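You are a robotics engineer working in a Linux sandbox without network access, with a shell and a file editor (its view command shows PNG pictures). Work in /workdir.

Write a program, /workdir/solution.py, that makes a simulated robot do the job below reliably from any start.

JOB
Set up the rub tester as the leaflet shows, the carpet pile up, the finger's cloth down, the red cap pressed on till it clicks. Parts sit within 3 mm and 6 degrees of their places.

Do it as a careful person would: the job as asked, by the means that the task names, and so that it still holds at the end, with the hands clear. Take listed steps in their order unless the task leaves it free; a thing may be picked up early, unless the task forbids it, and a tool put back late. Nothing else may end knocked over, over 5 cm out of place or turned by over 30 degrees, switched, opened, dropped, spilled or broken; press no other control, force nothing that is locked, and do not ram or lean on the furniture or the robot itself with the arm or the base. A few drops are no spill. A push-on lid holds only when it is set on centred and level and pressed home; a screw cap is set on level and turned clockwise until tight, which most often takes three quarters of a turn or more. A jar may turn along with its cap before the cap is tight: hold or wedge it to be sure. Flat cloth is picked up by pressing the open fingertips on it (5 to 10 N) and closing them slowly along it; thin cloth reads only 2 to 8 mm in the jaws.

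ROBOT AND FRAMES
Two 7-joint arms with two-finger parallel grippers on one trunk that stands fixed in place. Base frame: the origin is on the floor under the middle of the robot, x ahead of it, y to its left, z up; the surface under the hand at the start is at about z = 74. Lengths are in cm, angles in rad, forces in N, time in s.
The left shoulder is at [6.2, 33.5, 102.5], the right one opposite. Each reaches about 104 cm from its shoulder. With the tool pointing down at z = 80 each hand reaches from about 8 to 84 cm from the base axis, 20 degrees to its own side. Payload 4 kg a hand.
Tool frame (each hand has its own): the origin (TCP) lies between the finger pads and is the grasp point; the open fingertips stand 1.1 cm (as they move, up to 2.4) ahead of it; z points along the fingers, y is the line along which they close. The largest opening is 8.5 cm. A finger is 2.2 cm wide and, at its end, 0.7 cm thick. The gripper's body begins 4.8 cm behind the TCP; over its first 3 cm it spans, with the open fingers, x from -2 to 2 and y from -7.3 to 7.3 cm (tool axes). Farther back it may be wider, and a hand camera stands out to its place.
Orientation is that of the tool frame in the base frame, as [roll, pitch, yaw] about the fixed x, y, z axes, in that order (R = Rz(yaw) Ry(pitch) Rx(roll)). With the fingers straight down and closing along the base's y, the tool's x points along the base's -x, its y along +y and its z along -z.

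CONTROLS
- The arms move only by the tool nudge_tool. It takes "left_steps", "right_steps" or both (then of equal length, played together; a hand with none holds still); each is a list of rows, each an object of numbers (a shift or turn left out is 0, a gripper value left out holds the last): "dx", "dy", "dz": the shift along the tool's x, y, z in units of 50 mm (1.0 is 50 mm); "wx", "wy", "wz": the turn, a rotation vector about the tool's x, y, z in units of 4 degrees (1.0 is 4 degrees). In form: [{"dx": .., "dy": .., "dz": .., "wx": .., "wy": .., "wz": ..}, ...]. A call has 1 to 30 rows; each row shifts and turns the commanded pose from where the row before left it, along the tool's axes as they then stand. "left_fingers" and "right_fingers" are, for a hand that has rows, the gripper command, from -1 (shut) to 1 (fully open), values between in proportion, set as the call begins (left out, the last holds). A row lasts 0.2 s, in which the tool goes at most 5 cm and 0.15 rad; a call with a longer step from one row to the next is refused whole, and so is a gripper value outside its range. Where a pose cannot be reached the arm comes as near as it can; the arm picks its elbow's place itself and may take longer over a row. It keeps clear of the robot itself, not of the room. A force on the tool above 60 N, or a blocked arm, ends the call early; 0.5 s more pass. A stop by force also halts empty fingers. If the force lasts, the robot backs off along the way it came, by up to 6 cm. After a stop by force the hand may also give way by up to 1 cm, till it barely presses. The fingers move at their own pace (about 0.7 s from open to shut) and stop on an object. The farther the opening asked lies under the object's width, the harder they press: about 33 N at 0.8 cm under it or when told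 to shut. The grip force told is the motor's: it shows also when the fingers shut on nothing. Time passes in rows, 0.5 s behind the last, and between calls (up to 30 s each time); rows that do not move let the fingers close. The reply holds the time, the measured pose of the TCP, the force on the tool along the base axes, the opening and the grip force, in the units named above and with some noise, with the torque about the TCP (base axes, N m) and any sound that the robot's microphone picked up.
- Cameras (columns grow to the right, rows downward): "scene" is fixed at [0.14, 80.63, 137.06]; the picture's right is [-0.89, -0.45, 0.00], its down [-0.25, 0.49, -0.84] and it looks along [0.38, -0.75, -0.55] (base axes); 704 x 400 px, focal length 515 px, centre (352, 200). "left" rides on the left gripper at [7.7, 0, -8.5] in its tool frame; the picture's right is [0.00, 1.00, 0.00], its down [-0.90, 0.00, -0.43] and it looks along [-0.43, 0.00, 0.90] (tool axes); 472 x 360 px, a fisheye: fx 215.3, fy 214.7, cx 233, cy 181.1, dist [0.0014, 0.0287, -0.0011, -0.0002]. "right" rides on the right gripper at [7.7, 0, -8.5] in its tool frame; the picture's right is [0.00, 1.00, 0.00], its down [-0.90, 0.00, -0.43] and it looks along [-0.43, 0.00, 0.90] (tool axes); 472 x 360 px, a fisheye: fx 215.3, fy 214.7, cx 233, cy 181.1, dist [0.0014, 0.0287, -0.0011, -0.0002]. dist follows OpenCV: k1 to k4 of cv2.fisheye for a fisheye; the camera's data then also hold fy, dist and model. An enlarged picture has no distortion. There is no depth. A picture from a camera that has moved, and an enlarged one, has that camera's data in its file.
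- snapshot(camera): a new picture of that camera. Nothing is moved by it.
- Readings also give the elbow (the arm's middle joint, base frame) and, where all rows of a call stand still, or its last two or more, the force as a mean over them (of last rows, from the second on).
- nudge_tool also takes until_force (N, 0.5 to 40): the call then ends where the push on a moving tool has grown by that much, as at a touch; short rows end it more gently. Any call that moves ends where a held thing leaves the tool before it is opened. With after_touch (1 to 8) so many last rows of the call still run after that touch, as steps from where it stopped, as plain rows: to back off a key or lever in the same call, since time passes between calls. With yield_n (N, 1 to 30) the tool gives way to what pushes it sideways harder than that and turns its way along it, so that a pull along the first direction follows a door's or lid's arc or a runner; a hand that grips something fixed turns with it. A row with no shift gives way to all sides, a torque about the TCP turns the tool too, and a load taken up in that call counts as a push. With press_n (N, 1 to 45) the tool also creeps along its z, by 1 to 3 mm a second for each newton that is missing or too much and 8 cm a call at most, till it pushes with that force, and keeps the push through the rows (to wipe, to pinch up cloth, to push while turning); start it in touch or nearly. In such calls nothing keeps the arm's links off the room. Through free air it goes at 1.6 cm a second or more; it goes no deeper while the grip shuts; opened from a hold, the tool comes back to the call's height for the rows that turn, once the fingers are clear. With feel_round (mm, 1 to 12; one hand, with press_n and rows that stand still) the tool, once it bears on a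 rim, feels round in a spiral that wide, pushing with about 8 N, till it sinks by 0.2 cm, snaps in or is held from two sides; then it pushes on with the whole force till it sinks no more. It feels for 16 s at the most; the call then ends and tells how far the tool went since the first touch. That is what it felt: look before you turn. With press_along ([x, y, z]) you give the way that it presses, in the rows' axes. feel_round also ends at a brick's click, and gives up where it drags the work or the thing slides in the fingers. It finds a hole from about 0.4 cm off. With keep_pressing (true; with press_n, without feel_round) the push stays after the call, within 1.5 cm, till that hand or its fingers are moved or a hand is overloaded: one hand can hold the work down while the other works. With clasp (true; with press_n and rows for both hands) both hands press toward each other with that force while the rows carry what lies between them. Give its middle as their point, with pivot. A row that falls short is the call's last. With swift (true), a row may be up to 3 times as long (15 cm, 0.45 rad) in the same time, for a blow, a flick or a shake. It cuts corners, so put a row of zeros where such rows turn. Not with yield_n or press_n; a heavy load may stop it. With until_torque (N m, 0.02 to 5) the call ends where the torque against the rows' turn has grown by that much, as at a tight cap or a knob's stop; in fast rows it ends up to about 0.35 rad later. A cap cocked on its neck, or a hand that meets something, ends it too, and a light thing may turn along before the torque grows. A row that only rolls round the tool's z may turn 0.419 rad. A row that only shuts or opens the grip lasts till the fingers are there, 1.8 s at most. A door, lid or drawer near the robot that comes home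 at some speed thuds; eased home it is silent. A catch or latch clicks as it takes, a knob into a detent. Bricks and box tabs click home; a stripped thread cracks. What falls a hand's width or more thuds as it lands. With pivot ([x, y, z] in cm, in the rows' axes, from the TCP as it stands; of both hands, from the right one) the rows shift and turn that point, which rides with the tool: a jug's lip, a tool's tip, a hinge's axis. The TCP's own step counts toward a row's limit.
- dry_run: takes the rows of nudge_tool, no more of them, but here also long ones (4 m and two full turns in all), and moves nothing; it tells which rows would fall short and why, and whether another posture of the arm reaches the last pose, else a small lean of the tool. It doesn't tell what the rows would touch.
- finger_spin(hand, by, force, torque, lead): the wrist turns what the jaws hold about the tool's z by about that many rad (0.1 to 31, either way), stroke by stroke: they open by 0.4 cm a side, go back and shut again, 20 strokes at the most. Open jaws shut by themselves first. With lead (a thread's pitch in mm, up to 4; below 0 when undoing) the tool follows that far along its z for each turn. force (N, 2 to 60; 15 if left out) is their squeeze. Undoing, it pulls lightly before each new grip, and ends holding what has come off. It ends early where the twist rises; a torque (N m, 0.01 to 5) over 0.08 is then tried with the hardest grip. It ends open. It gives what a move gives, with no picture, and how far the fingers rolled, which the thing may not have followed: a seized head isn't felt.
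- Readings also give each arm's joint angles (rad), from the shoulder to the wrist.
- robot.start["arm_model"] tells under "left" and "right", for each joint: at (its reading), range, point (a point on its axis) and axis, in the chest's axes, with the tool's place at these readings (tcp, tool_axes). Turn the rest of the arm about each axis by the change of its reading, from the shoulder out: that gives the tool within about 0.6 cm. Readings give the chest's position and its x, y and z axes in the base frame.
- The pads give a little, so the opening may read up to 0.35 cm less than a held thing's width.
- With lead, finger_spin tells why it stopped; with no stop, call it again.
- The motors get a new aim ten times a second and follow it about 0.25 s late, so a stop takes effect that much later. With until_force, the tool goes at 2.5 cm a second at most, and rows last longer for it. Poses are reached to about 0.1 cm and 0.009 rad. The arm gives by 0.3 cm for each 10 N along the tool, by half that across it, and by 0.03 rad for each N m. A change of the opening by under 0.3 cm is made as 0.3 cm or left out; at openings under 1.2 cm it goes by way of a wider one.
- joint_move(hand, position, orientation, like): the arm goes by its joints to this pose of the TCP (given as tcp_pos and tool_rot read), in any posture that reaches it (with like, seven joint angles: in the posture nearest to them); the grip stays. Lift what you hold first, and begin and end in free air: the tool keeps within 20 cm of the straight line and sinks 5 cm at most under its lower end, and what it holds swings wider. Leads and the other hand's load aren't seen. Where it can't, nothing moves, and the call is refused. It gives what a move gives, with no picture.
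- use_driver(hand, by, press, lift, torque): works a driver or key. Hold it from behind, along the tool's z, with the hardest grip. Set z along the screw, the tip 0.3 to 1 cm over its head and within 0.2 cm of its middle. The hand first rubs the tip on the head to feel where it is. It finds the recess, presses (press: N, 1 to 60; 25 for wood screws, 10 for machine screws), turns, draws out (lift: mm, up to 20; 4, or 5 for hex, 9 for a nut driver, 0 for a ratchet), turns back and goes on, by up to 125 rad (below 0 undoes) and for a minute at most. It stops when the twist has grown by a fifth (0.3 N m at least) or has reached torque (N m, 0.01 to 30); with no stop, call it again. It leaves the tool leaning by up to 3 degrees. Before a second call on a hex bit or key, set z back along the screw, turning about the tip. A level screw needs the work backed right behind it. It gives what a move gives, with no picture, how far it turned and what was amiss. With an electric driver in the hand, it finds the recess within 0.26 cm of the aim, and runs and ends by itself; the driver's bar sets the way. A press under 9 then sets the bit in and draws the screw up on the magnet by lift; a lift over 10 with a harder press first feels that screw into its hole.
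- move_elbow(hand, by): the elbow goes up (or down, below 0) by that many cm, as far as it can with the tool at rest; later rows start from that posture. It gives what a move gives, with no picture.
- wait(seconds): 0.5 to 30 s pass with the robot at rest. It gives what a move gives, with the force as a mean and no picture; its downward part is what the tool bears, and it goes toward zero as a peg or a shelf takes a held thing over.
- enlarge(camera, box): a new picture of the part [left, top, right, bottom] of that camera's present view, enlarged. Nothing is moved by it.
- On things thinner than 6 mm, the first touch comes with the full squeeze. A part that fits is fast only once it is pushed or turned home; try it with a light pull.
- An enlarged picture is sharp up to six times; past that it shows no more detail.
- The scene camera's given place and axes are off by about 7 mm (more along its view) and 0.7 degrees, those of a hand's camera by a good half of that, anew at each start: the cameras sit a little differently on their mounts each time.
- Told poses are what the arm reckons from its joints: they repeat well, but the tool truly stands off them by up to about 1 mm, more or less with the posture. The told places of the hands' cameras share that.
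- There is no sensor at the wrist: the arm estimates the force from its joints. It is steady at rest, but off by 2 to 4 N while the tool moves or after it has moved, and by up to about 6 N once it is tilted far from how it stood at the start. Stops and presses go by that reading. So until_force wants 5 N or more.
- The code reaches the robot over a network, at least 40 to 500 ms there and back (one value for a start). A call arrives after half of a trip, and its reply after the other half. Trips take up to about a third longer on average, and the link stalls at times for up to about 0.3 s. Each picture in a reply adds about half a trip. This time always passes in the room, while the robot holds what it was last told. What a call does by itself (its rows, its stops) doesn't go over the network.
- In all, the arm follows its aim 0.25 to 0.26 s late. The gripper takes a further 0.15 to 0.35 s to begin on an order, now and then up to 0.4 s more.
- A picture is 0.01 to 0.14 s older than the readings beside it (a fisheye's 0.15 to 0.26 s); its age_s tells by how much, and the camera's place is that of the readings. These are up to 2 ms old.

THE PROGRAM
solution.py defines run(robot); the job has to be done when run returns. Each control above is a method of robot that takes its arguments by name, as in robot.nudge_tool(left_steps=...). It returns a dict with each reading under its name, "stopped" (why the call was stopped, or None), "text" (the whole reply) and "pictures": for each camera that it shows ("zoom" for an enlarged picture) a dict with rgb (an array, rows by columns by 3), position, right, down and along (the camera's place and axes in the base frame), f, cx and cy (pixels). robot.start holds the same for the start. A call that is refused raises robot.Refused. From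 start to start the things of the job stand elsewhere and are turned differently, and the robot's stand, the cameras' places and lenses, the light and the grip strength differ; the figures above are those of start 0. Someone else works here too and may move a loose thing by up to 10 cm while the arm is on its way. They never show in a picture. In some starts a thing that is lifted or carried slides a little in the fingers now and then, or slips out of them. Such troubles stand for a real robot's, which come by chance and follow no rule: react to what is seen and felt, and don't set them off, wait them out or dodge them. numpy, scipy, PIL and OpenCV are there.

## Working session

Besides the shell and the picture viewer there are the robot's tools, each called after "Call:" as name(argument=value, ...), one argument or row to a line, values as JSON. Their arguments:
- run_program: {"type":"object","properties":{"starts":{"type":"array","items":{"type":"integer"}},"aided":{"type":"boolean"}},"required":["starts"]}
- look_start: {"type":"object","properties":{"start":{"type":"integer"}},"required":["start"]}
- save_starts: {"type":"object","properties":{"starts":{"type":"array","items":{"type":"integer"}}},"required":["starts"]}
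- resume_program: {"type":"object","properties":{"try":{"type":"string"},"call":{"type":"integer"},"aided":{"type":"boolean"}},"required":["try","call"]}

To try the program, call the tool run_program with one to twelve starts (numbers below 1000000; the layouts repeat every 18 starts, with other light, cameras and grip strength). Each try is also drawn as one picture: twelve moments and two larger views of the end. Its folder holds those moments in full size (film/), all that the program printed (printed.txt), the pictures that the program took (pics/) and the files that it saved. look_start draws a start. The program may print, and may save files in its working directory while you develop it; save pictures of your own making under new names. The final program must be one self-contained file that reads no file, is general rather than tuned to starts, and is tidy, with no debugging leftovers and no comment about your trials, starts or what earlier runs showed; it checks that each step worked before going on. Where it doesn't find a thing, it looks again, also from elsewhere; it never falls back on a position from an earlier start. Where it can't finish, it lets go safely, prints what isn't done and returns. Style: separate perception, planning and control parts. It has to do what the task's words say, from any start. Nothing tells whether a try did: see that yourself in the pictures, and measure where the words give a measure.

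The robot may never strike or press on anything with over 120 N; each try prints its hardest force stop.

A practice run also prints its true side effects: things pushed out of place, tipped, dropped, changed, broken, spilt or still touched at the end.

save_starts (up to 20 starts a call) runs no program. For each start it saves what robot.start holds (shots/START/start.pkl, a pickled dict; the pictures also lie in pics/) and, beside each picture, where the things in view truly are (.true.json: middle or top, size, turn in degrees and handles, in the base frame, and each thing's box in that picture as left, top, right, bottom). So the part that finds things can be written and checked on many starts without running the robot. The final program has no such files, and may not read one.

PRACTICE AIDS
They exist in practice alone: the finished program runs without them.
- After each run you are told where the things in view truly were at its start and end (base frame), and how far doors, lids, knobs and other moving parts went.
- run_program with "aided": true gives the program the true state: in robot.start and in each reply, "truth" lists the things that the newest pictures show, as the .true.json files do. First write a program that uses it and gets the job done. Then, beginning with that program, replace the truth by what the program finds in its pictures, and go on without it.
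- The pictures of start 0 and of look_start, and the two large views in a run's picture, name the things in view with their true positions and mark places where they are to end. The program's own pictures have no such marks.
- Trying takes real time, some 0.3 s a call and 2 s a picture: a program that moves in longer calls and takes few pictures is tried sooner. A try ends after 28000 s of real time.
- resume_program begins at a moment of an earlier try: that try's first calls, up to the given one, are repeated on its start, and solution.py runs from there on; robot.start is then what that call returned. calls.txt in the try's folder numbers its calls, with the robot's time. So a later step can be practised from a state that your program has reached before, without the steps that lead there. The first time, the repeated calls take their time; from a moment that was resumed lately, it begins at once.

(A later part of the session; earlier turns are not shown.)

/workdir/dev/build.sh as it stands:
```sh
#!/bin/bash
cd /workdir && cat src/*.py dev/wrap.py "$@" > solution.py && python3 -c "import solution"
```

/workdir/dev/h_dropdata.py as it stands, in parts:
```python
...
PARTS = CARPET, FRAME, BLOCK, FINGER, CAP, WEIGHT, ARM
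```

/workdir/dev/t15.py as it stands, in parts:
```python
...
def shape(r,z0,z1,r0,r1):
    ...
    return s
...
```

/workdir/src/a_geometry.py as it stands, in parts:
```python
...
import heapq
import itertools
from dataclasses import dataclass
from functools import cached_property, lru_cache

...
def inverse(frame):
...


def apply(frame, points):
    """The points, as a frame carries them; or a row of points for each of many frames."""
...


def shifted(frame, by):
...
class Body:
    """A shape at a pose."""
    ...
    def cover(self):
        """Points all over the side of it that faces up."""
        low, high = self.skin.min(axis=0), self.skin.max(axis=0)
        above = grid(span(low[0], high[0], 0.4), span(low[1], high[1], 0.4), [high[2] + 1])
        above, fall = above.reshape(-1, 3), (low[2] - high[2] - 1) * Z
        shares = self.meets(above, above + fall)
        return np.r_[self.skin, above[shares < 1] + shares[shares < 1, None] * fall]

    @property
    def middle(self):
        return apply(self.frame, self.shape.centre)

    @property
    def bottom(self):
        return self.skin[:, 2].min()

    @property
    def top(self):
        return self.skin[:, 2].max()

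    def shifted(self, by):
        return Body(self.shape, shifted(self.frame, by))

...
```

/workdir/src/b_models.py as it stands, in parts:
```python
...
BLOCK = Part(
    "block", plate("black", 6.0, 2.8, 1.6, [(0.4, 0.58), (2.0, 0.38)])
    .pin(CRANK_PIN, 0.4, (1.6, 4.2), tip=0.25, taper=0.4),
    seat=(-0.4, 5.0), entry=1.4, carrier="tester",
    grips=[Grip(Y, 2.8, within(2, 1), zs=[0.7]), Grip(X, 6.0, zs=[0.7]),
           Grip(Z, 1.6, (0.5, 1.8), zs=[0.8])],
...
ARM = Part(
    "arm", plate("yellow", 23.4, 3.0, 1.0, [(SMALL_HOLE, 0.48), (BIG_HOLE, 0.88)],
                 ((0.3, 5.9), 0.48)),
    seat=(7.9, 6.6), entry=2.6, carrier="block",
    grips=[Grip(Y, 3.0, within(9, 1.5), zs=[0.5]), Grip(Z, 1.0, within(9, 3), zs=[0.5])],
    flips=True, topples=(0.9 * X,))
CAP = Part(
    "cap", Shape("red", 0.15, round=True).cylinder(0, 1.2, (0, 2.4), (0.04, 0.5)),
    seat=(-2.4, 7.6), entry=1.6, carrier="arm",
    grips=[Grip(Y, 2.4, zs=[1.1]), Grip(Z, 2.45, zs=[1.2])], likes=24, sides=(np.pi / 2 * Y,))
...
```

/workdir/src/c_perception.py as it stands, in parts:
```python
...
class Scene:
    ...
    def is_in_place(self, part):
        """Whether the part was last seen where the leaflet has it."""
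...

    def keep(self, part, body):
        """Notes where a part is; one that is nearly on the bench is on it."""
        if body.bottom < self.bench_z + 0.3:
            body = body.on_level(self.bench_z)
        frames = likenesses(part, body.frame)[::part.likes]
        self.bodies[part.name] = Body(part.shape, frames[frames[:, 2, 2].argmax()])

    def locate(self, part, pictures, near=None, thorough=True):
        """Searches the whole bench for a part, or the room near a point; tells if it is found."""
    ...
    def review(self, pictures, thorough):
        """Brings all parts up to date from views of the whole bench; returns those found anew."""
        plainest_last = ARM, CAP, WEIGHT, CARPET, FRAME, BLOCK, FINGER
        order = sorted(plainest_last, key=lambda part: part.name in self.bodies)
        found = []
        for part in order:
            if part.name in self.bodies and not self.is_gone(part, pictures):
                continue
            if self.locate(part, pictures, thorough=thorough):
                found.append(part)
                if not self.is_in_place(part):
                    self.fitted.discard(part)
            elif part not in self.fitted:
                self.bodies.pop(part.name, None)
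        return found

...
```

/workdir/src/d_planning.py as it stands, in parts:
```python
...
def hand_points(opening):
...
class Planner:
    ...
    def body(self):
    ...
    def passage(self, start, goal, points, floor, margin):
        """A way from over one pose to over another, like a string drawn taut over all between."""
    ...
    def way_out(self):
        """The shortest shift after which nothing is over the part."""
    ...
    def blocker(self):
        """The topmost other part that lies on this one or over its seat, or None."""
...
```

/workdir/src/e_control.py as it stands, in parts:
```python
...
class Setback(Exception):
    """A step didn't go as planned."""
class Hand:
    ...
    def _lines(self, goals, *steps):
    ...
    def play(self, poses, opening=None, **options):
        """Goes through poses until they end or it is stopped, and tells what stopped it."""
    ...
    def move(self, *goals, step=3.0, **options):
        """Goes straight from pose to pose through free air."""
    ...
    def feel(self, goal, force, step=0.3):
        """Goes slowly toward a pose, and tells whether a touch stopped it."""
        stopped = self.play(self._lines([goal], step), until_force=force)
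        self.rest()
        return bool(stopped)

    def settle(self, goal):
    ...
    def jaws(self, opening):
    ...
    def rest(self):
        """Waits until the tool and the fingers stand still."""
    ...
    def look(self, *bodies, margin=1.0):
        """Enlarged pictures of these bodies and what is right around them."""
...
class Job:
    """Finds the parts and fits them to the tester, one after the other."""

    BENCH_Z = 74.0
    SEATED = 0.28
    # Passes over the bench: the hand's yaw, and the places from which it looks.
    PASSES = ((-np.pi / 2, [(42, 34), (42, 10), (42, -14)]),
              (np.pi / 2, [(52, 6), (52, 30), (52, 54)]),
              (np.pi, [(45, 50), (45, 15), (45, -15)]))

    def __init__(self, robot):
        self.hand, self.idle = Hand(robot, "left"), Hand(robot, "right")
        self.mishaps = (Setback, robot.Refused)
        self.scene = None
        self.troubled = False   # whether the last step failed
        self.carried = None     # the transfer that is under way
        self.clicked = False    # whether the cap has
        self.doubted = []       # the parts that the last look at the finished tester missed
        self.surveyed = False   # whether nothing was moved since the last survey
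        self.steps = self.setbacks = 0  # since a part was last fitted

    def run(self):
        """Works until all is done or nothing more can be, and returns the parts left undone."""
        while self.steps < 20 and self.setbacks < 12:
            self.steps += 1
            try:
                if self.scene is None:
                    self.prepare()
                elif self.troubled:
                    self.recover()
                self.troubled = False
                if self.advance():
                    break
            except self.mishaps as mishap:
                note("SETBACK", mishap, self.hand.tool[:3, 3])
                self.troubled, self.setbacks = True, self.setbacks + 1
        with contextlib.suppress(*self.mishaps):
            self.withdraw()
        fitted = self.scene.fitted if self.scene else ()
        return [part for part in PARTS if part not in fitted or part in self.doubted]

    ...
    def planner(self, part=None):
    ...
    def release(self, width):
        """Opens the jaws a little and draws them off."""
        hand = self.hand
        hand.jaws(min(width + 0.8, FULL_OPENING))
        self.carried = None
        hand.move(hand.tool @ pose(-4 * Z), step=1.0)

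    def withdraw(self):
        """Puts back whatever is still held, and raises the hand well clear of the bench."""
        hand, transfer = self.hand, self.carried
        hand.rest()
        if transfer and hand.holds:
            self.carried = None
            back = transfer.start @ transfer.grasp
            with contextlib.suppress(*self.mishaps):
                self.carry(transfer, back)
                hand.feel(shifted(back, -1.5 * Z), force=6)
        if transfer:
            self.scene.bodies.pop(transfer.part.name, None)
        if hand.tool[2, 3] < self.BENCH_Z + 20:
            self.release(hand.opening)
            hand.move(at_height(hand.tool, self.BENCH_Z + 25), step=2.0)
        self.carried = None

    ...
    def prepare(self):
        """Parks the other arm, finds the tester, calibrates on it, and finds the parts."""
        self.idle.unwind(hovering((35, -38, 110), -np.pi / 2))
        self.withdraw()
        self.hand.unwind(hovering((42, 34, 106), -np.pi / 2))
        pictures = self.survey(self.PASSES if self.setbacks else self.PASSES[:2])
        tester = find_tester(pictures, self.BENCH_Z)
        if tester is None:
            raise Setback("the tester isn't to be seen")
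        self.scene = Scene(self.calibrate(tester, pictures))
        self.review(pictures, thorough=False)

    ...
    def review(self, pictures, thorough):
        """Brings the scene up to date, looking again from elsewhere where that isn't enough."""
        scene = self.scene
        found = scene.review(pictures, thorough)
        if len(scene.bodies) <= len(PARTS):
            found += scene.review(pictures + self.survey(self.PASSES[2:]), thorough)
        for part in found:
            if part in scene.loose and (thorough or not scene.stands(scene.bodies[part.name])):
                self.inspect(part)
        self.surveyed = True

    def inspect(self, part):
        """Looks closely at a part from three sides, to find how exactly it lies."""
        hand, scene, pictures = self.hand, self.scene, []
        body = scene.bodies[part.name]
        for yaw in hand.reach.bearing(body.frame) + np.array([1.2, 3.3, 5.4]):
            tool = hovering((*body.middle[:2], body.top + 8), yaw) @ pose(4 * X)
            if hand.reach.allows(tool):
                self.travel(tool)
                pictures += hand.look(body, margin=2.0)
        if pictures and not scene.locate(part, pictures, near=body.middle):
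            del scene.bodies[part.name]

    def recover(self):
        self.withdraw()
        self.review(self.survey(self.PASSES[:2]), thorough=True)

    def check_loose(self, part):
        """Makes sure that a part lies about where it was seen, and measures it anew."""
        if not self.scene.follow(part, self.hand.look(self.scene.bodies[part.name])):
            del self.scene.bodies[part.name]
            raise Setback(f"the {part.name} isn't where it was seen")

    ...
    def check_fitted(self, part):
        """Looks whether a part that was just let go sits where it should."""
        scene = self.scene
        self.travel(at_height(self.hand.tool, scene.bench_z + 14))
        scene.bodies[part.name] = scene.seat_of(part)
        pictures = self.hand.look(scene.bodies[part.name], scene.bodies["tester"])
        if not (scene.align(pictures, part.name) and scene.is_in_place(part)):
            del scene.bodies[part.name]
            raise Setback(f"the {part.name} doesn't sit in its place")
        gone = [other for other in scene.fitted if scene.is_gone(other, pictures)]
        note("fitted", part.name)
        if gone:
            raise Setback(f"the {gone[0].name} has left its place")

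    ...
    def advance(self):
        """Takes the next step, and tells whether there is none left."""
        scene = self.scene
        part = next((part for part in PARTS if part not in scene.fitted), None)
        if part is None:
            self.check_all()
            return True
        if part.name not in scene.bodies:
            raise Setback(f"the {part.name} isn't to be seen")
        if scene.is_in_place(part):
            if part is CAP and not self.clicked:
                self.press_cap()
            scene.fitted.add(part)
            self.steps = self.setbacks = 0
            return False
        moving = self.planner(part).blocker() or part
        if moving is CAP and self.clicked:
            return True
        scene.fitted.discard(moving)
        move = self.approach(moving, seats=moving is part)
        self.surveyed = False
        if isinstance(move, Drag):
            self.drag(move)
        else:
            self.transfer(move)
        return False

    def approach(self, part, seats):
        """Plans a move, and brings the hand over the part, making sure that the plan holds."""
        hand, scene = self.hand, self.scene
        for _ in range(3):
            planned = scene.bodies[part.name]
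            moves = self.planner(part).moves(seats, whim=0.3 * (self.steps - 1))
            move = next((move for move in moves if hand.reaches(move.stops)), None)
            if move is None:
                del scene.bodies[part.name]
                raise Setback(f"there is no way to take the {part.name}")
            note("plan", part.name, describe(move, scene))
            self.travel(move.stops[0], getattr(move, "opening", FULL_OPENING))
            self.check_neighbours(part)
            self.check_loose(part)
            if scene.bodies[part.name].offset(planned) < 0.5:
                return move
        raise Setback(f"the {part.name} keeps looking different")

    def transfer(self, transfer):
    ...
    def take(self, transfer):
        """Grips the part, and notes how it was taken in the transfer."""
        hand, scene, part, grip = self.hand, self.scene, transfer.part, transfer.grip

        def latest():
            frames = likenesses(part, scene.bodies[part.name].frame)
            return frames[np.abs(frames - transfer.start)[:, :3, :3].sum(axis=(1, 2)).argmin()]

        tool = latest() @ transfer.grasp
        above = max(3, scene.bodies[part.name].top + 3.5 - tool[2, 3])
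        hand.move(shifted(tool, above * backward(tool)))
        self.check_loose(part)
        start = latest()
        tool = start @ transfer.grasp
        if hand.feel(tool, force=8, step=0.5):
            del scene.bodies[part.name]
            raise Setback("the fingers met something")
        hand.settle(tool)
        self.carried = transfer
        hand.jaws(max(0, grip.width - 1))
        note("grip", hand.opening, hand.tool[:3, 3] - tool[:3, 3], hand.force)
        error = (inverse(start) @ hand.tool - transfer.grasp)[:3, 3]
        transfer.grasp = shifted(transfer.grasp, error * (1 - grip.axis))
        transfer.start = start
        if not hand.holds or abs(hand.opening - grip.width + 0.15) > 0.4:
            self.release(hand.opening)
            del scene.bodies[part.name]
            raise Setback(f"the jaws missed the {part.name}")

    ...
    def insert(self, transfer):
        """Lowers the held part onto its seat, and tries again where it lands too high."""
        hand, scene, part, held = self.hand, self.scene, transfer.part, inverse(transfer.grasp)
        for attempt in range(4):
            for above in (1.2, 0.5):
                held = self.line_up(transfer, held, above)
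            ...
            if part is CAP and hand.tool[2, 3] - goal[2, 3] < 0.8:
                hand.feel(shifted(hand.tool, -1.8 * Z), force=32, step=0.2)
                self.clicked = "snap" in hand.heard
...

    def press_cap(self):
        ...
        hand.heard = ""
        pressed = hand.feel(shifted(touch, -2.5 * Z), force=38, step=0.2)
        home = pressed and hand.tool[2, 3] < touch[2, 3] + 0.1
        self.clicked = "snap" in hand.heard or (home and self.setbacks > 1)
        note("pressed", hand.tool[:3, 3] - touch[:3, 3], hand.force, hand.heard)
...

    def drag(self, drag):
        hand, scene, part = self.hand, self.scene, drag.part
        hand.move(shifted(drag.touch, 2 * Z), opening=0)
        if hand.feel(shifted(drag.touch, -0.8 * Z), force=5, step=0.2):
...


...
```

```bash
cd /workdir && python3 - <<'EOF'
p='src/e_control.py'; s=open(p).read()
def rep(a,b,n=1):
    global s
    assert s.count(a)==n, (a, s.count(a))
    s=s.replace(a,b)
rep('''        """Goes slowly toward a pose, and tells whether a touch stopped it."""
        stopped = self.play(self._lines([goal], step), until_force=force)
        self.rest()
        return bool(stopped)
''','''        """Goes slowly toward a pose, and tells whether a touch stopped it or held it back."""
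        stopped = self.play(self._lines([goal], step), until_force=force)
        self.rest()
        lag = inverse(goal) @ self.tool
        held_back = not stopped and 0.35 < np.linalg.norm(lag[:3, 3]) < 4
        if held_back:
            self.play([self.tool @ lag])
            self.rest()
        return bool(stopped) or held_back
''')
rep('''        self.troubled = False   # whether the last step failed
''','''        self.troubled = False   # whether the last step failed
        self.handled = None     # the part that the last step was about
''')
rep('''        if transfer:
            self.scene.bodies.pop(transfer.part.name, None)
        if hand.tool''','''        if hand.tool''')
rep('''    def recover(self):
        self.withdraw()
''','''    def recover(self):
        """Gets clear, and looks at the whole bench again, not trusting where the last part was."""
        self.withdraw()
        if self.handled:
            self.scene.forget(self.handled)
        self.handled = None
''')
rep('''        if pictures and not scene.locate(part, pictures, near=body.middle):
            del scene.bodies[part.name]
''','''        if pictures and not scene.locate(part, pictures, near=body.middle):
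            scene.forget(part)
''')
rep('''self.hand.look(self.scene.bodies[part.name])):
            del self.scene.bodies[part.name]
''','''self.hand.look(self.scene.bodies[part.name])):
''')
rep('''scene.is_in_place(part)):
            del scene.bodies[part.name]
''','''scene.is_in_place(part)):
''')
rep('''        part = next((part for part in PARTS if part not in scene.fitted), None)
''','''        part = self.handled = next((part for part in PARTS if part not in scene.fitted), None)
''')
rep('''        moving = self.planner(part).blocker() or part
        if moving is CAP and self.clicked:
            return True
''','''        moving = self.handled = self.planner(part).blocker() or part
        if self.clicked and moving in (BLOCK, ARM, CAP):
            raise Setback(f"the {moving.name} is locked on")
''')
rep('''            if move is None:
                del scene.bodies[part.name]
''','''            if move is None:
''')
rep('''step=0.5):
            del scene.bodies[part.name]
''','''step=0.5):
''')
rep('''            self.release(hand.opening)
            del scene.bodies[part.name]
''','''            self.release(hand.opening)
''')
rep('''        del scene.bodies[part.name]
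        self.recover()''','''        self.recover()''')
rep('''        hand, scene, part = self.hand, self.scene, drag.part
''','''        hand = self.hand
''')
rep('''hand.feel(shifted(hand.tool, -1.8 * Z), force=32, step=0.2)''','''hand.feel(shifted(hand.tool, -3 * Z), force=30, step=0.2)''')
rep('''hand.feel(shifted(touch, -2.5 * Z), force=38, step=0.2)''','''hand.feel(shifted(touch, -3.5 * Z), force=38, step=0.2)''')
open(p,'w').write(s)
p='src/c_perception.py'; s=open(p).read()
rep('''    def keep(self, part, body):''','''    def forget(self, part):
        self.bodies.pop(part.name, None)
        self.fitted.discard(part)

    def keep(self, part, body):''')
rep('''            elif part not in self.fitted:
                self.bodies.pop(part.name, None)
''','''            elif part not in self.fitted:
                self.forget(part)
''')
open(p,'w').write(s)
EOF
grep -n "del " src/*.py; cat dev/h_dropdata.py dev/h_flip.py | head -80
```

```text
_rng = np.random.default_rng(int(_time.time() * 1000) % 2**31)
def _install(self, part):
    hand, scene = self.left, self.scene
    scene.seat_of = scene.place_of
    if part in (CARPET, FRAME, BLOCK): return
    try:
        transfer = self.take(hand, part)
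        held = inverse(transfer.grasp); goal = transfer.target @ transfer.grasp
        points = np.concatenate([apply(held, part.shape.skin()), gripper_shape(part.width).skin(), CAMERA.skin()])
        path = [hand.tool] + hand.reach.line(hand.tool, at_height(goal, hand.tool[2, 3]), 2.0)
        path = scene.passage(part.name, points, path)
        k = int(np.clip(len(path) * _rng.uniform(0.45, 1.0), 2, len(path) - 1))
        hand.move(path[0], step=1.5)
        if k > 3: hand.move(*path[1:k-2], step=2.5)
        hand.move(*path[max(1, k-2):k+1], step=2.5, opening=min(8.5, part.width + 1.5))
    except Setback as e:
        note('SETBACK', part.name, e)
    spot = hand.tool[:3, 3].copy()
    note('dropped', part.name, spot)
    hand.jaws(FULL_OPENING)
    scene.bodies.pop(part.name, None)
    y0 = yaw_of(scene.origin); first = len(_LOG)
    pics = []
    for yaw, dx in ((y0, -5), (y0 + np.pi, 3)):
        tool = hovering((spot[0] + dx, spot[1], scene.bench_z + 20), yaw)
        tool = tool @ pose(2 * X)
        if not hand.reach.allows(tool): tool[0, 3] -= 6 if tool[0, 3] > 45 else -6
        hand.travel(tool)
        pics += hand.enlarge([[50, 10, 270, 230], [196, 10, 416, 230]])
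    _PICS[:] = pics
    note('views', part.name)
    t = [t for e in _LOG[first:] for t in e[2].get('truth', []) if part.name in t['name']]
    if t:
        t = t[-1]; note('truth', part.name, t['centre'], t['yaw'], t['tilt'], t['foot_top_z'], 'tester', scene.origin[:2, 3])
        h = t['foot_top_z']; scene.bodies['x' + part.name] = Body(Shape().box((-t['size'][0]/2, t['size'][0]/2), (-t['size'][1]/2, t['size'][1]/2), (0, h[1]-h[0])), pose(t['centre'][:2] + [h[0]], np.radians(t['yaw']) * Z)) if t['tilt'] < 45 else Body(Shape().box((-2, 2), (-2, 2), (0, h[1]-h[0])), pose(t['centre'][:2] + [h[0]]))
Job.install = _install

PARTS = CARPET, FRAME, BLOCK, FINGER, CAP, WEIGHT, ARM

def _install(self, part):
    hand, scene = self.left, self.scene
    if part not in (CARPET, BLOCK): return
    here = scene.bodies[part.name].frame
    def rest(turn):
        f = here @ pose(turn=turn); b = Body(part.shape, f)
        f = shifted(f, scene.bodies[part.name].middle() - b.middle())
        return shifted(f, (scene.bench_z + 0.3 - Body(part.shape, f).skin()[:, 2].min()) * Z)
    ts = [rest(s * 2.05 * Y) for s in (1, -1)]
    t = plan_transfer(scene, hand.reach, part, ts)
    if t is None: note('no flip', part.name); return
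    take, put = t.start @ t.grasp, t.target @ t.grasp
    note('flip', part.name, t.grasp[:3, 3], take[:3, 2], put[:3, 2])
    hand.travel(at_height(take, scene.bench_z + 16), opening=t.opening)
    hand.move(shifted(take, 3 * Z)); note('feel', hand.feel(take, 8)); hand.jaws(part.width - 1); note('grip', hand.opening)
    hand.move(at_height(take, scene.bench_z + 14)); hand.move(at_height(put, scene.bench_z + 14))
    _PICS[:] = hand.look(Body(part.shape, hand.tool @ inverse(t.grasp))); scene.bodies[part.name] = Body(part.shape, hand.tool @ inverse(t.grasp)); note('heldflip', part.name)
    note('put', hand.feel(put, 6), hand.tool[:3, 3] - put[:3, 3]); hand.jaws(8.5); hand.move(at_height(hand.tool, scene.bench_z + 20))
    spot = here[:3, 3]; pics = []; first = len(_LOG); y0 = yaw_of(scene.origin)
    for yaw, dx in ((y0, -5), (y0 + np.pi, 3)):
        hand.travel(hovering((spot[0] + dx, spot[1], scene.bench_z + 20), yaw) @ pose(2 * X))
        pics += hand.enlarge([[50, 10, 270, 230], [196, 10, 416, 230]])
    _PICS[:] = pics; scene.bodies.pop(part.name); note('views', part.name)
Job.install = _install
```

```bash
cd /workdir && python3 - <<'EOF'
p='src/e_control.py'; s=open(p).read()
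def rep(a,b,n=1):
    global s
    assert s.count(a)==n, (a, s.count(a))
    s=s.replace(a,b)
rep('''        self.steps = self.setbacks = 0  # since a part was last fitted
''','''        self.tries = Counter()  # how many steps each part has taken; None counts the others
''')
rep('''        while self.steps < 20 and self.setbacks < 12:
            self.steps += 1
''','''        while self.tries[self.due] < (self.MOST_TRIES if self.due else 6):
            self.tries[self.due] += 1
''')
rep('''                self.troubled, self.setbacks = True, self.setbacks + 1
''','''                self.troubled = True
''')
rep('''    def run(self):
        """Works''','''    @property
    def due(self):
        """The part to fit next; None before the tester is found, and when all are fitted."""
        return self.scene and next((part for part in PARTS if part not in self.scene.fitted), None)

    def run(self):
        """Works''')
rep('''    SEATED = 0.28
''','''    SEATED = 0.28
    MOST_TRIES = 20
''')
rep('''self.PASSES if self.setbacks else''','''self.PASSES if self.troubled else''')
rep('''        scene = self.scene
        part = self.handled = next((part for part in PARTS if part not in scene.fitted), None)
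''','''        scene = self.scene
        part = self.handled = self.due
''')
rep('''            self.steps = self.setbacks = 0
''','')
rep('''whim=0.3 * (self.steps - 1))''','''whim=0.3 * max(0, self.tries[self.due] - 1))''')
rep('''(home and self.setbacks > 1)''','''(home and self.tries[CAP] > 2)''')
open(p,'w').write(s)
p='src/a_geometry.py'; s=open(p).read()
rep('''import itertools
''','''import itertools
from collections import Counter
''')
open(p,'w').write(s)
EOF
cat > dev/h_drop.py <<'EOF'

# practice only: lets go of parts on purpose, to practise the recovery
import os as _os
_rng = np.random.default_rng(int(_time.time() * 1000) % 2**31)
_DROPS = Counter(); _WHICH = WHICH; _TIMES = TIMES
_carry = Job.carry
def _dropping_carry(self, transfer, goal):
    hand, part, held = self.hand, transfer.part, inverse(transfer.grasp)
    if self.carried is None or not transfer.seats or part.name not in _WHICH or _DROPS[part] >= _TIMES:
        return _carry(self, transfer, goal)
    _DROPS[part] += 1
    self.scene.bodies[part.name] = Body(part.shape, hand.tool @ held)
    planner = self.planner(part)
    if planner.way_out().any(): _DROPS[part] -= 1; return _carry(self, transfer, goal)
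    points = np.r_[apply(held, part.shape.skin), hand_points(transfer.grip.width)]
    lifted, *onward = planner.passage(hand.tool, goal, points, self.scene.bench_z, margin=1.5)
    u = _rng.random(); wide = min(8.5, transfer.grip.width + 0.7)
    hand.move(lifted, step=1.5)
    if u < 0.15 or len(onward) < 5:
        pass
    elif u < 0.8:
        k = int(np.clip(len(onward) * _rng.uniform(0.25, 1.0), 3, len(onward) - 1))
        if k > 3: hand.move(*onward[:k - 3], step=2.5)
        hand.play(hand._lines(onward[k - 3:k + 1], 2.5), opening=wide)
    else:
        hand.move(*onward, step=2.5)
        hand.move(shifted(goal, (part.entry + 1.2) * Z + np.r_[_rng.normal(0, 0.25, 2), 0]), step=1.0)
    hand.jaws(wide)
    raise Setback(f"DROPPED {part.name}")
Job.carry = _dropping_carry
EOF
cat > dev/drop.sh <<'EOF'
#!/bin/bash
# drop.sh "names" times
cd /workdir && sed "s/_WHICH = WHICH/_WHICH = '$1'/; s/_TIMES = TIMES/_TIMES = $2/" dev/h_drop.py > /tmp/h.py && dev/build.sh /tmp/h.py
EOF
chmod +x dev/drop.sh; dev/drop.sh "carpet frame block arm cap finger weight" 1
```

```text
(no output)
```

Call:
run_program(
  starts=[50,53,49,51,52,55],
)

```text
start 50: the program ran to its end; ended at 2074 s after 1042 calls; force stops 0; side effects: none; picture: runs/019_start50/film.png
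truly, at the start (base frame, cm): purple carpet specimen middle [56.3, -7.8, 74.5], turned -104.0 degrees; hold-down frame middle [42.1, -0.9, 74.4], turned -88.0 degrees; crank block middle [49.8, 46.4, 76.1], turned -39.0 degrees; rubbing arm middle [40.8, 38.3, 74.5], turned 85.0 degrees; rubbing finger middle [53.0, 26.3, 77.8], turned -128.0 degrees; blue ring weight middle [57.9, 41.1, 75.1], turned -167.0 degrees; red retaining cap middle [47.3, 22.1, 75.2], turned -113.0 degrees; green tube plug middle [38.6, -20.3, 74.7], turned 179.0 degrees; green tube plug middle [46.6, -20.3, 74.7], turned 179.0 degrees; yellow tube plug middle [54.6, -20.3, 74.7], turned 179.0 degrees
truly, at the end (base frame, cm): purple carpet specimen middle [63.5, 11.5, 77.5], turned -89.0 degrees; hold-down frame middle [63.5, 11.5, 78.4], turned -90.0 degrees; crank block middle [42.5, 8.1, 76.1], turned 90.0 degrees; rubbing arm middle [40.8, 38.3, 74.5], turned 85.0 degrees; rubbing finger middle [50.5, 14.1, 77.8], turned -111.0 degrees; blue ring weight middle [57.9, 41.1, 75.1], turned -167.0 degrees; red retaining cap middle [47.3, 22.1, 75.2], turned -113.0 degrees; yellow tube plug middle [54.6, -20.3, 74.7], turned 179.0 degrees; green tube plug middle [46.6, -20.3, 74.7], turned 179.0 degrees; blue tube plug middle [42.6, -38.3, 74.7], turned 179.0 degrees; green tube plug middle [38.6, -20.3, 74.7], turned 179.0 degrees; blue tube plug middle [50.6, -38.3, 74.7], turned 179.0 degrees; leaflet middle [85.1, 15.4, 87.3], turned -96.0 degrees
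Not done: not in place are the block, arm, cap, finger, weight

start 53: the program ran to its end; ended at 3193 s after 1579 calls; force stops 0; side effects: none; picture: runs/019_start53/film.png
truly, at the start (base frame, cm): purple carpet specimen middle [38.0, -11.6, 74.5], turned 159.0 degrees; hold-down frame middle [31.5, 4.3, 74.4], turned 124.0 degrees; crank block middle [39.4, 29.0, 76.1], turned -114.0 degrees; rubbing arm middle [31.5, 34.0, 74.5], turned -80.0 degrees; rubbing finger middle [39.3, 19.5, 77.8], turned -69.0 degrees; blue ring weight middle [44.0, 10.9, 75.1], turned -85.0 degrees; red retaining cap middle [47.0, 41.3, 75.2], turned -55.0 degrees
truly, at the end (base frame, cm): purple carpet specimen middle [53.5, 6.4, 77.5], turned 90.0 degrees; hold-down frame middle [53.5, 6.5, 78.4], turned 90.0 degrees; rubbing arm middle [53.5, 18.8, 81.3], turned -90.0 degrees; rubbing finger middle [53.4, 8.4, 81.8], turned -98.0 degrees; blue ring weight middle [67.1, 6.1, 76.2], turned 32.0 degrees; red retaining cap middle [53.4, 28.7, 84.6], turned -107.0 degrees; leaflet middle [77.8, 18.8, 87.3], turned -86.0 degrees; blue tube plug middle [32.6, -43.3, 74.7], turned 179.0 degrees; blue tube plug middle [40.6, -43.3, 74.7], turned 179.0 degrees; green tube plug middle [36.6, -25.3, 74.7], turned 179.0 degrees; green tube plug middle [28.6, -25.3, 74.7], turned 179.0 degrees; yellow tube plug middle [44.6, -25.3, 74.7], turned 179.0 degrees
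Not done: not in place are the finger, weight

start 49: the program ran to its end; ended at 2883 s after 1742 calls; force stops 0; side effects: none; picture: runs/019_start49/film.png
truly, at the start (base frame, cm): purple carpet specimen middle [46.4, 0.9, 74.5], turned -117.0 degrees; hold-down frame middle [35.5, 5.9, 74.4], turned -82.0 degrees; crank block middle [44.3, 43.6, 76.1], turned 80.0 degrees; rubbing arm middle [34.2, 28.4, 74.5], turned -84.0 degrees; rubbing finger middle [49.6, 30.9, 77.8], turned -100.0 degrees; blue ring weight middle [44.0, 16.2, 75.1], turned -18.0 degrees; red retaining cap middle [43.2, 27.6, 75.2], turned -117.0 degrees; green tube plug middle [33.6, -20.3, 74.7], turned 179.0 degrees; green tube plug middle [41.6, -20.3, 74.7], turned 179.0 degrees; yellow tube plug middle [49.6, -20.3, 74.7], turned 179.0 degrees
truly, at the end (base frame, cm): purple carpet specimen middle [58.5, 11.5, 77.5], turned -90.0 degrees; hold-down frame middle [58.6, 11.5, 78.4], turned -90.0 degrees; crank block middle [58.6, 32.4, 81.1], turned -92.0 degrees; rubbing arm middle [58.5, 23.9, 81.1], turned -91.0 degrees; rubbing finger middle [58.2, 14.1, 81.8], turned 2.0 degrees; blue ring weight middle [71.4, 10.1, 75.1], turned 83.0 degrees; red retaining cap middle [58.6, 34.2, 82.9], turned 23.0 degrees; leaflet middle [85.9, 24.3, 87.3], turned -91.0 degrees; blue tube plug middle [37.6, -38.3, 74.7], turned 179.0 degrees; blue tube plug middle [45.6, -38.3, 74.7], turned 179.0 degrees; green tube plug middle [33.6, -20.3, 74.7], turned 179.0 degrees; green tube plug middle [41.6, -20.3, 74.7], turned 179.0 degrees; yellow tube plug middle [49.6, -20.3, 74.7], turned 179.0 degrees
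Not done: not in place are the weight

start 51: the program ran to its end; ended at 895 s after 570 calls; force stops 0; side effects: none; picture: runs/019_start51/film.png
truly, at the start (base frame, cm): purple carpet specimen middle [50.2, 1.5, 74.5], turned -121.0 degrees; hold-down frame middle [55.3, -14.2, 74.4], turned 29.0 degrees; crank block middle [56.7, 37.7, 76.1], turned -89.0 degrees; rubbing arm middle [39.9, 23.6, 74.5], turned 80.0 degrees; rubbing finger middle [54.5, 17.8, 77.8], turned -71.0 degrees; blue ring weight middle [49.3, 15.4, 75.1], turned -102.0 degrees; red retaining cap middle [55.7, 29.3, 75.2], turned 133.0 degrees; green tube plug middle [38.6, -25.3, 74.7], turned 179.0 degrees; green tube plug middle [46.6, -25.3, 74.7], turned 179.0 degrees; yellow tube plug middle [54.6, -25.3, 74.7], turned 179.0 degrees
truly, at the end (base frame, cm): purple carpet specimen middle [63.5, 6.5, 77.5], turned 90.0 degrees; hold-down frame middle [63.5, 6.6, 78.4], turned 90.0 degrees; crank block middle [46.5, 0.9, 76.1], turned -91.0 degrees; rubbing arm middle [39.9, 23.6, 74.5], turned 80.0 degrees; rubbing finger middle [54.5, 17.8, 77.8], turned -71.0 degrees; blue ring weight middle [49.3, 15.4, 75.1], turned -102.0 degrees; red retaining cap middle [55.7, 29.3, 75.2], turned 133.0 degrees; blue tube plug middle [42.6, -43.3, 74.7], turned 179.0 degrees; green tube plug middle [38.6, -25.3, 74.7], turned 179.0 degrees; blue tube plug middle [50.6, -43.3, 74.7], turned 179.0 degrees; green tube plug middle [46.6, -25.3, 74.7], turned 179.0 degrees; yellow tube plug middle [54.6, -25.3, 74.7], turned 179.0 degrees
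Not done: not in place are the block, arm, cap, finger, weight

start 52: the program ran to its end; ended at 3656 s after 1754 calls; force stops 0; side effects: none; picture: runs/019_start52/film.png
truly, at the start (base frame, cm): purple carpet specimen middle [63.1, -3.3, 74.5], turned -31.0 degrees; hold-down frame middle [46.1, -0.1, 74.4], turned -71.0 degrees; crank block middle [59.2, 43.7, 76.1], turned -132.0 degrees; rubbing arm middle [46.1, 36.8, 74.5], turned -67.0 degrees; rubbing finger middle [58.1, 33.5, 77.8], turned -108.0 degrees; blue ring weight middle [51.8, 14.0, 75.1], turned -143.0 degrees; red retaining cap middle [57.5, 24.4, 75.2], turned -88.0 degrees; green tube plug middle [43.6, -20.3, 74.7], turned 179.0 degrees; green tube plug middle [51.6, -20.3, 74.7], turned 179.0 degrees; yellow tube plug middle [59.6, -20.3, 74.7], turned 179.0 degrees
truly, at the end (base frame, cm): purple carpet specimen middle [68.6, 11.5, 77.5], turned 90.0 degrees; hold-down frame middle [68.5, 11.5, 78.4], turned 90.0 degrees; crank block middle [68.4, 32.4, 81.1], turned -89.0 degrees; rubbing arm middle [68.5, 24.0, 81.1], turned -89.0 degrees; rubbing finger middle [68.7, 14.0, 81.8], turned -124.0 degrees; blue ring weight middle [51.8, 14.0, 75.1], turned -143.0 degrees; red retaining cap middle [68.4, 34.2, 82.9], turned -145.0 degrees; blue tube plug middle [47.6, -38.3, 74.7], turned 179.0 degrees; green tube plug middle [43.6, -20.3, 74.7], turned 179.0 degrees; blue tube plug middle [55.6, -38.3, 74.7], turned 179.0 degrees; green tube plug middle [51.6, -20.3, 74.7], turned 179.0 degrees
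Not done: not in place are the finger, weight

start 55: the program ran to its end; ended at 685 s after 440 calls; force stops 0; side effects: none; picture: runs/019_start55/film.png
truly, at the start (base frame, cm): purple carpet specimen middle [44.2, -1.6, 74.5], turned 149.0 degrees; hold-down frame middle [43.1, 13.4, 74.4], turned -24.0 degrees; crank block middle [47.8, 43.7, 76.1], turned -102.0 degrees; rubbing arm middle [36.4, 39.8, 74.5], turned 97.0 degrees; rubbing finger middle [49.5, 26.8, 77.8], turned -114.0 degrees; blue ring weight middle [58.9, 41.3, 75.1], turned 72.0 degrees; red retaining cap middle [36.3, 24.8, 75.2], turned -177.0 degrees; green tube plug middle [33.6, -20.3, 74.7], turned 179.0 degrees; green tube plug middle [41.6, -20.3, 74.7], turned 179.0 degrees; yellow tube plug middle [49.6, -20.3, 74.7], turned 179.0 degrees
truly, at the end (base frame, cm): purple carpet specimen middle [58.5, 11.5, 77.5], turned -90.0 degrees; hold-down frame middle [58.5, 11.5, 78.4], turned 90.0 degrees; crank block middle [45.5, 44.0, 76.1], turned 90.0 degrees; rubbing arm middle [36.4, 39.8, 74.5], turned 97.0 degrees; rubbing finger middle [49.5, 26.8, 77.8], turned -114.0 degrees; blue ring weight middle [58.9, 41.3, 75.1], turned 72.0 degrees; red retaining cap middle [36.3, 24.8, 75.2], turned -177.0 degrees; blue tube plug middle [37.6, -38.3, 74.7], turned 179.0 degrees; blue tube plug middle [45.6, -38.3, 74.7], turned 179.0 degrees; green tube plug middle [33.6, -20.3, 74.7], turned 179.0 degrees; green tube plug middle [41.6, -20.3, 74.7], turned 179.0 degrees; yellow tube plug middle [49.6, -20.3, 74.7], turned 179.0 degrees
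Not done: not in place are the block, arm, cap, finger, weight
```

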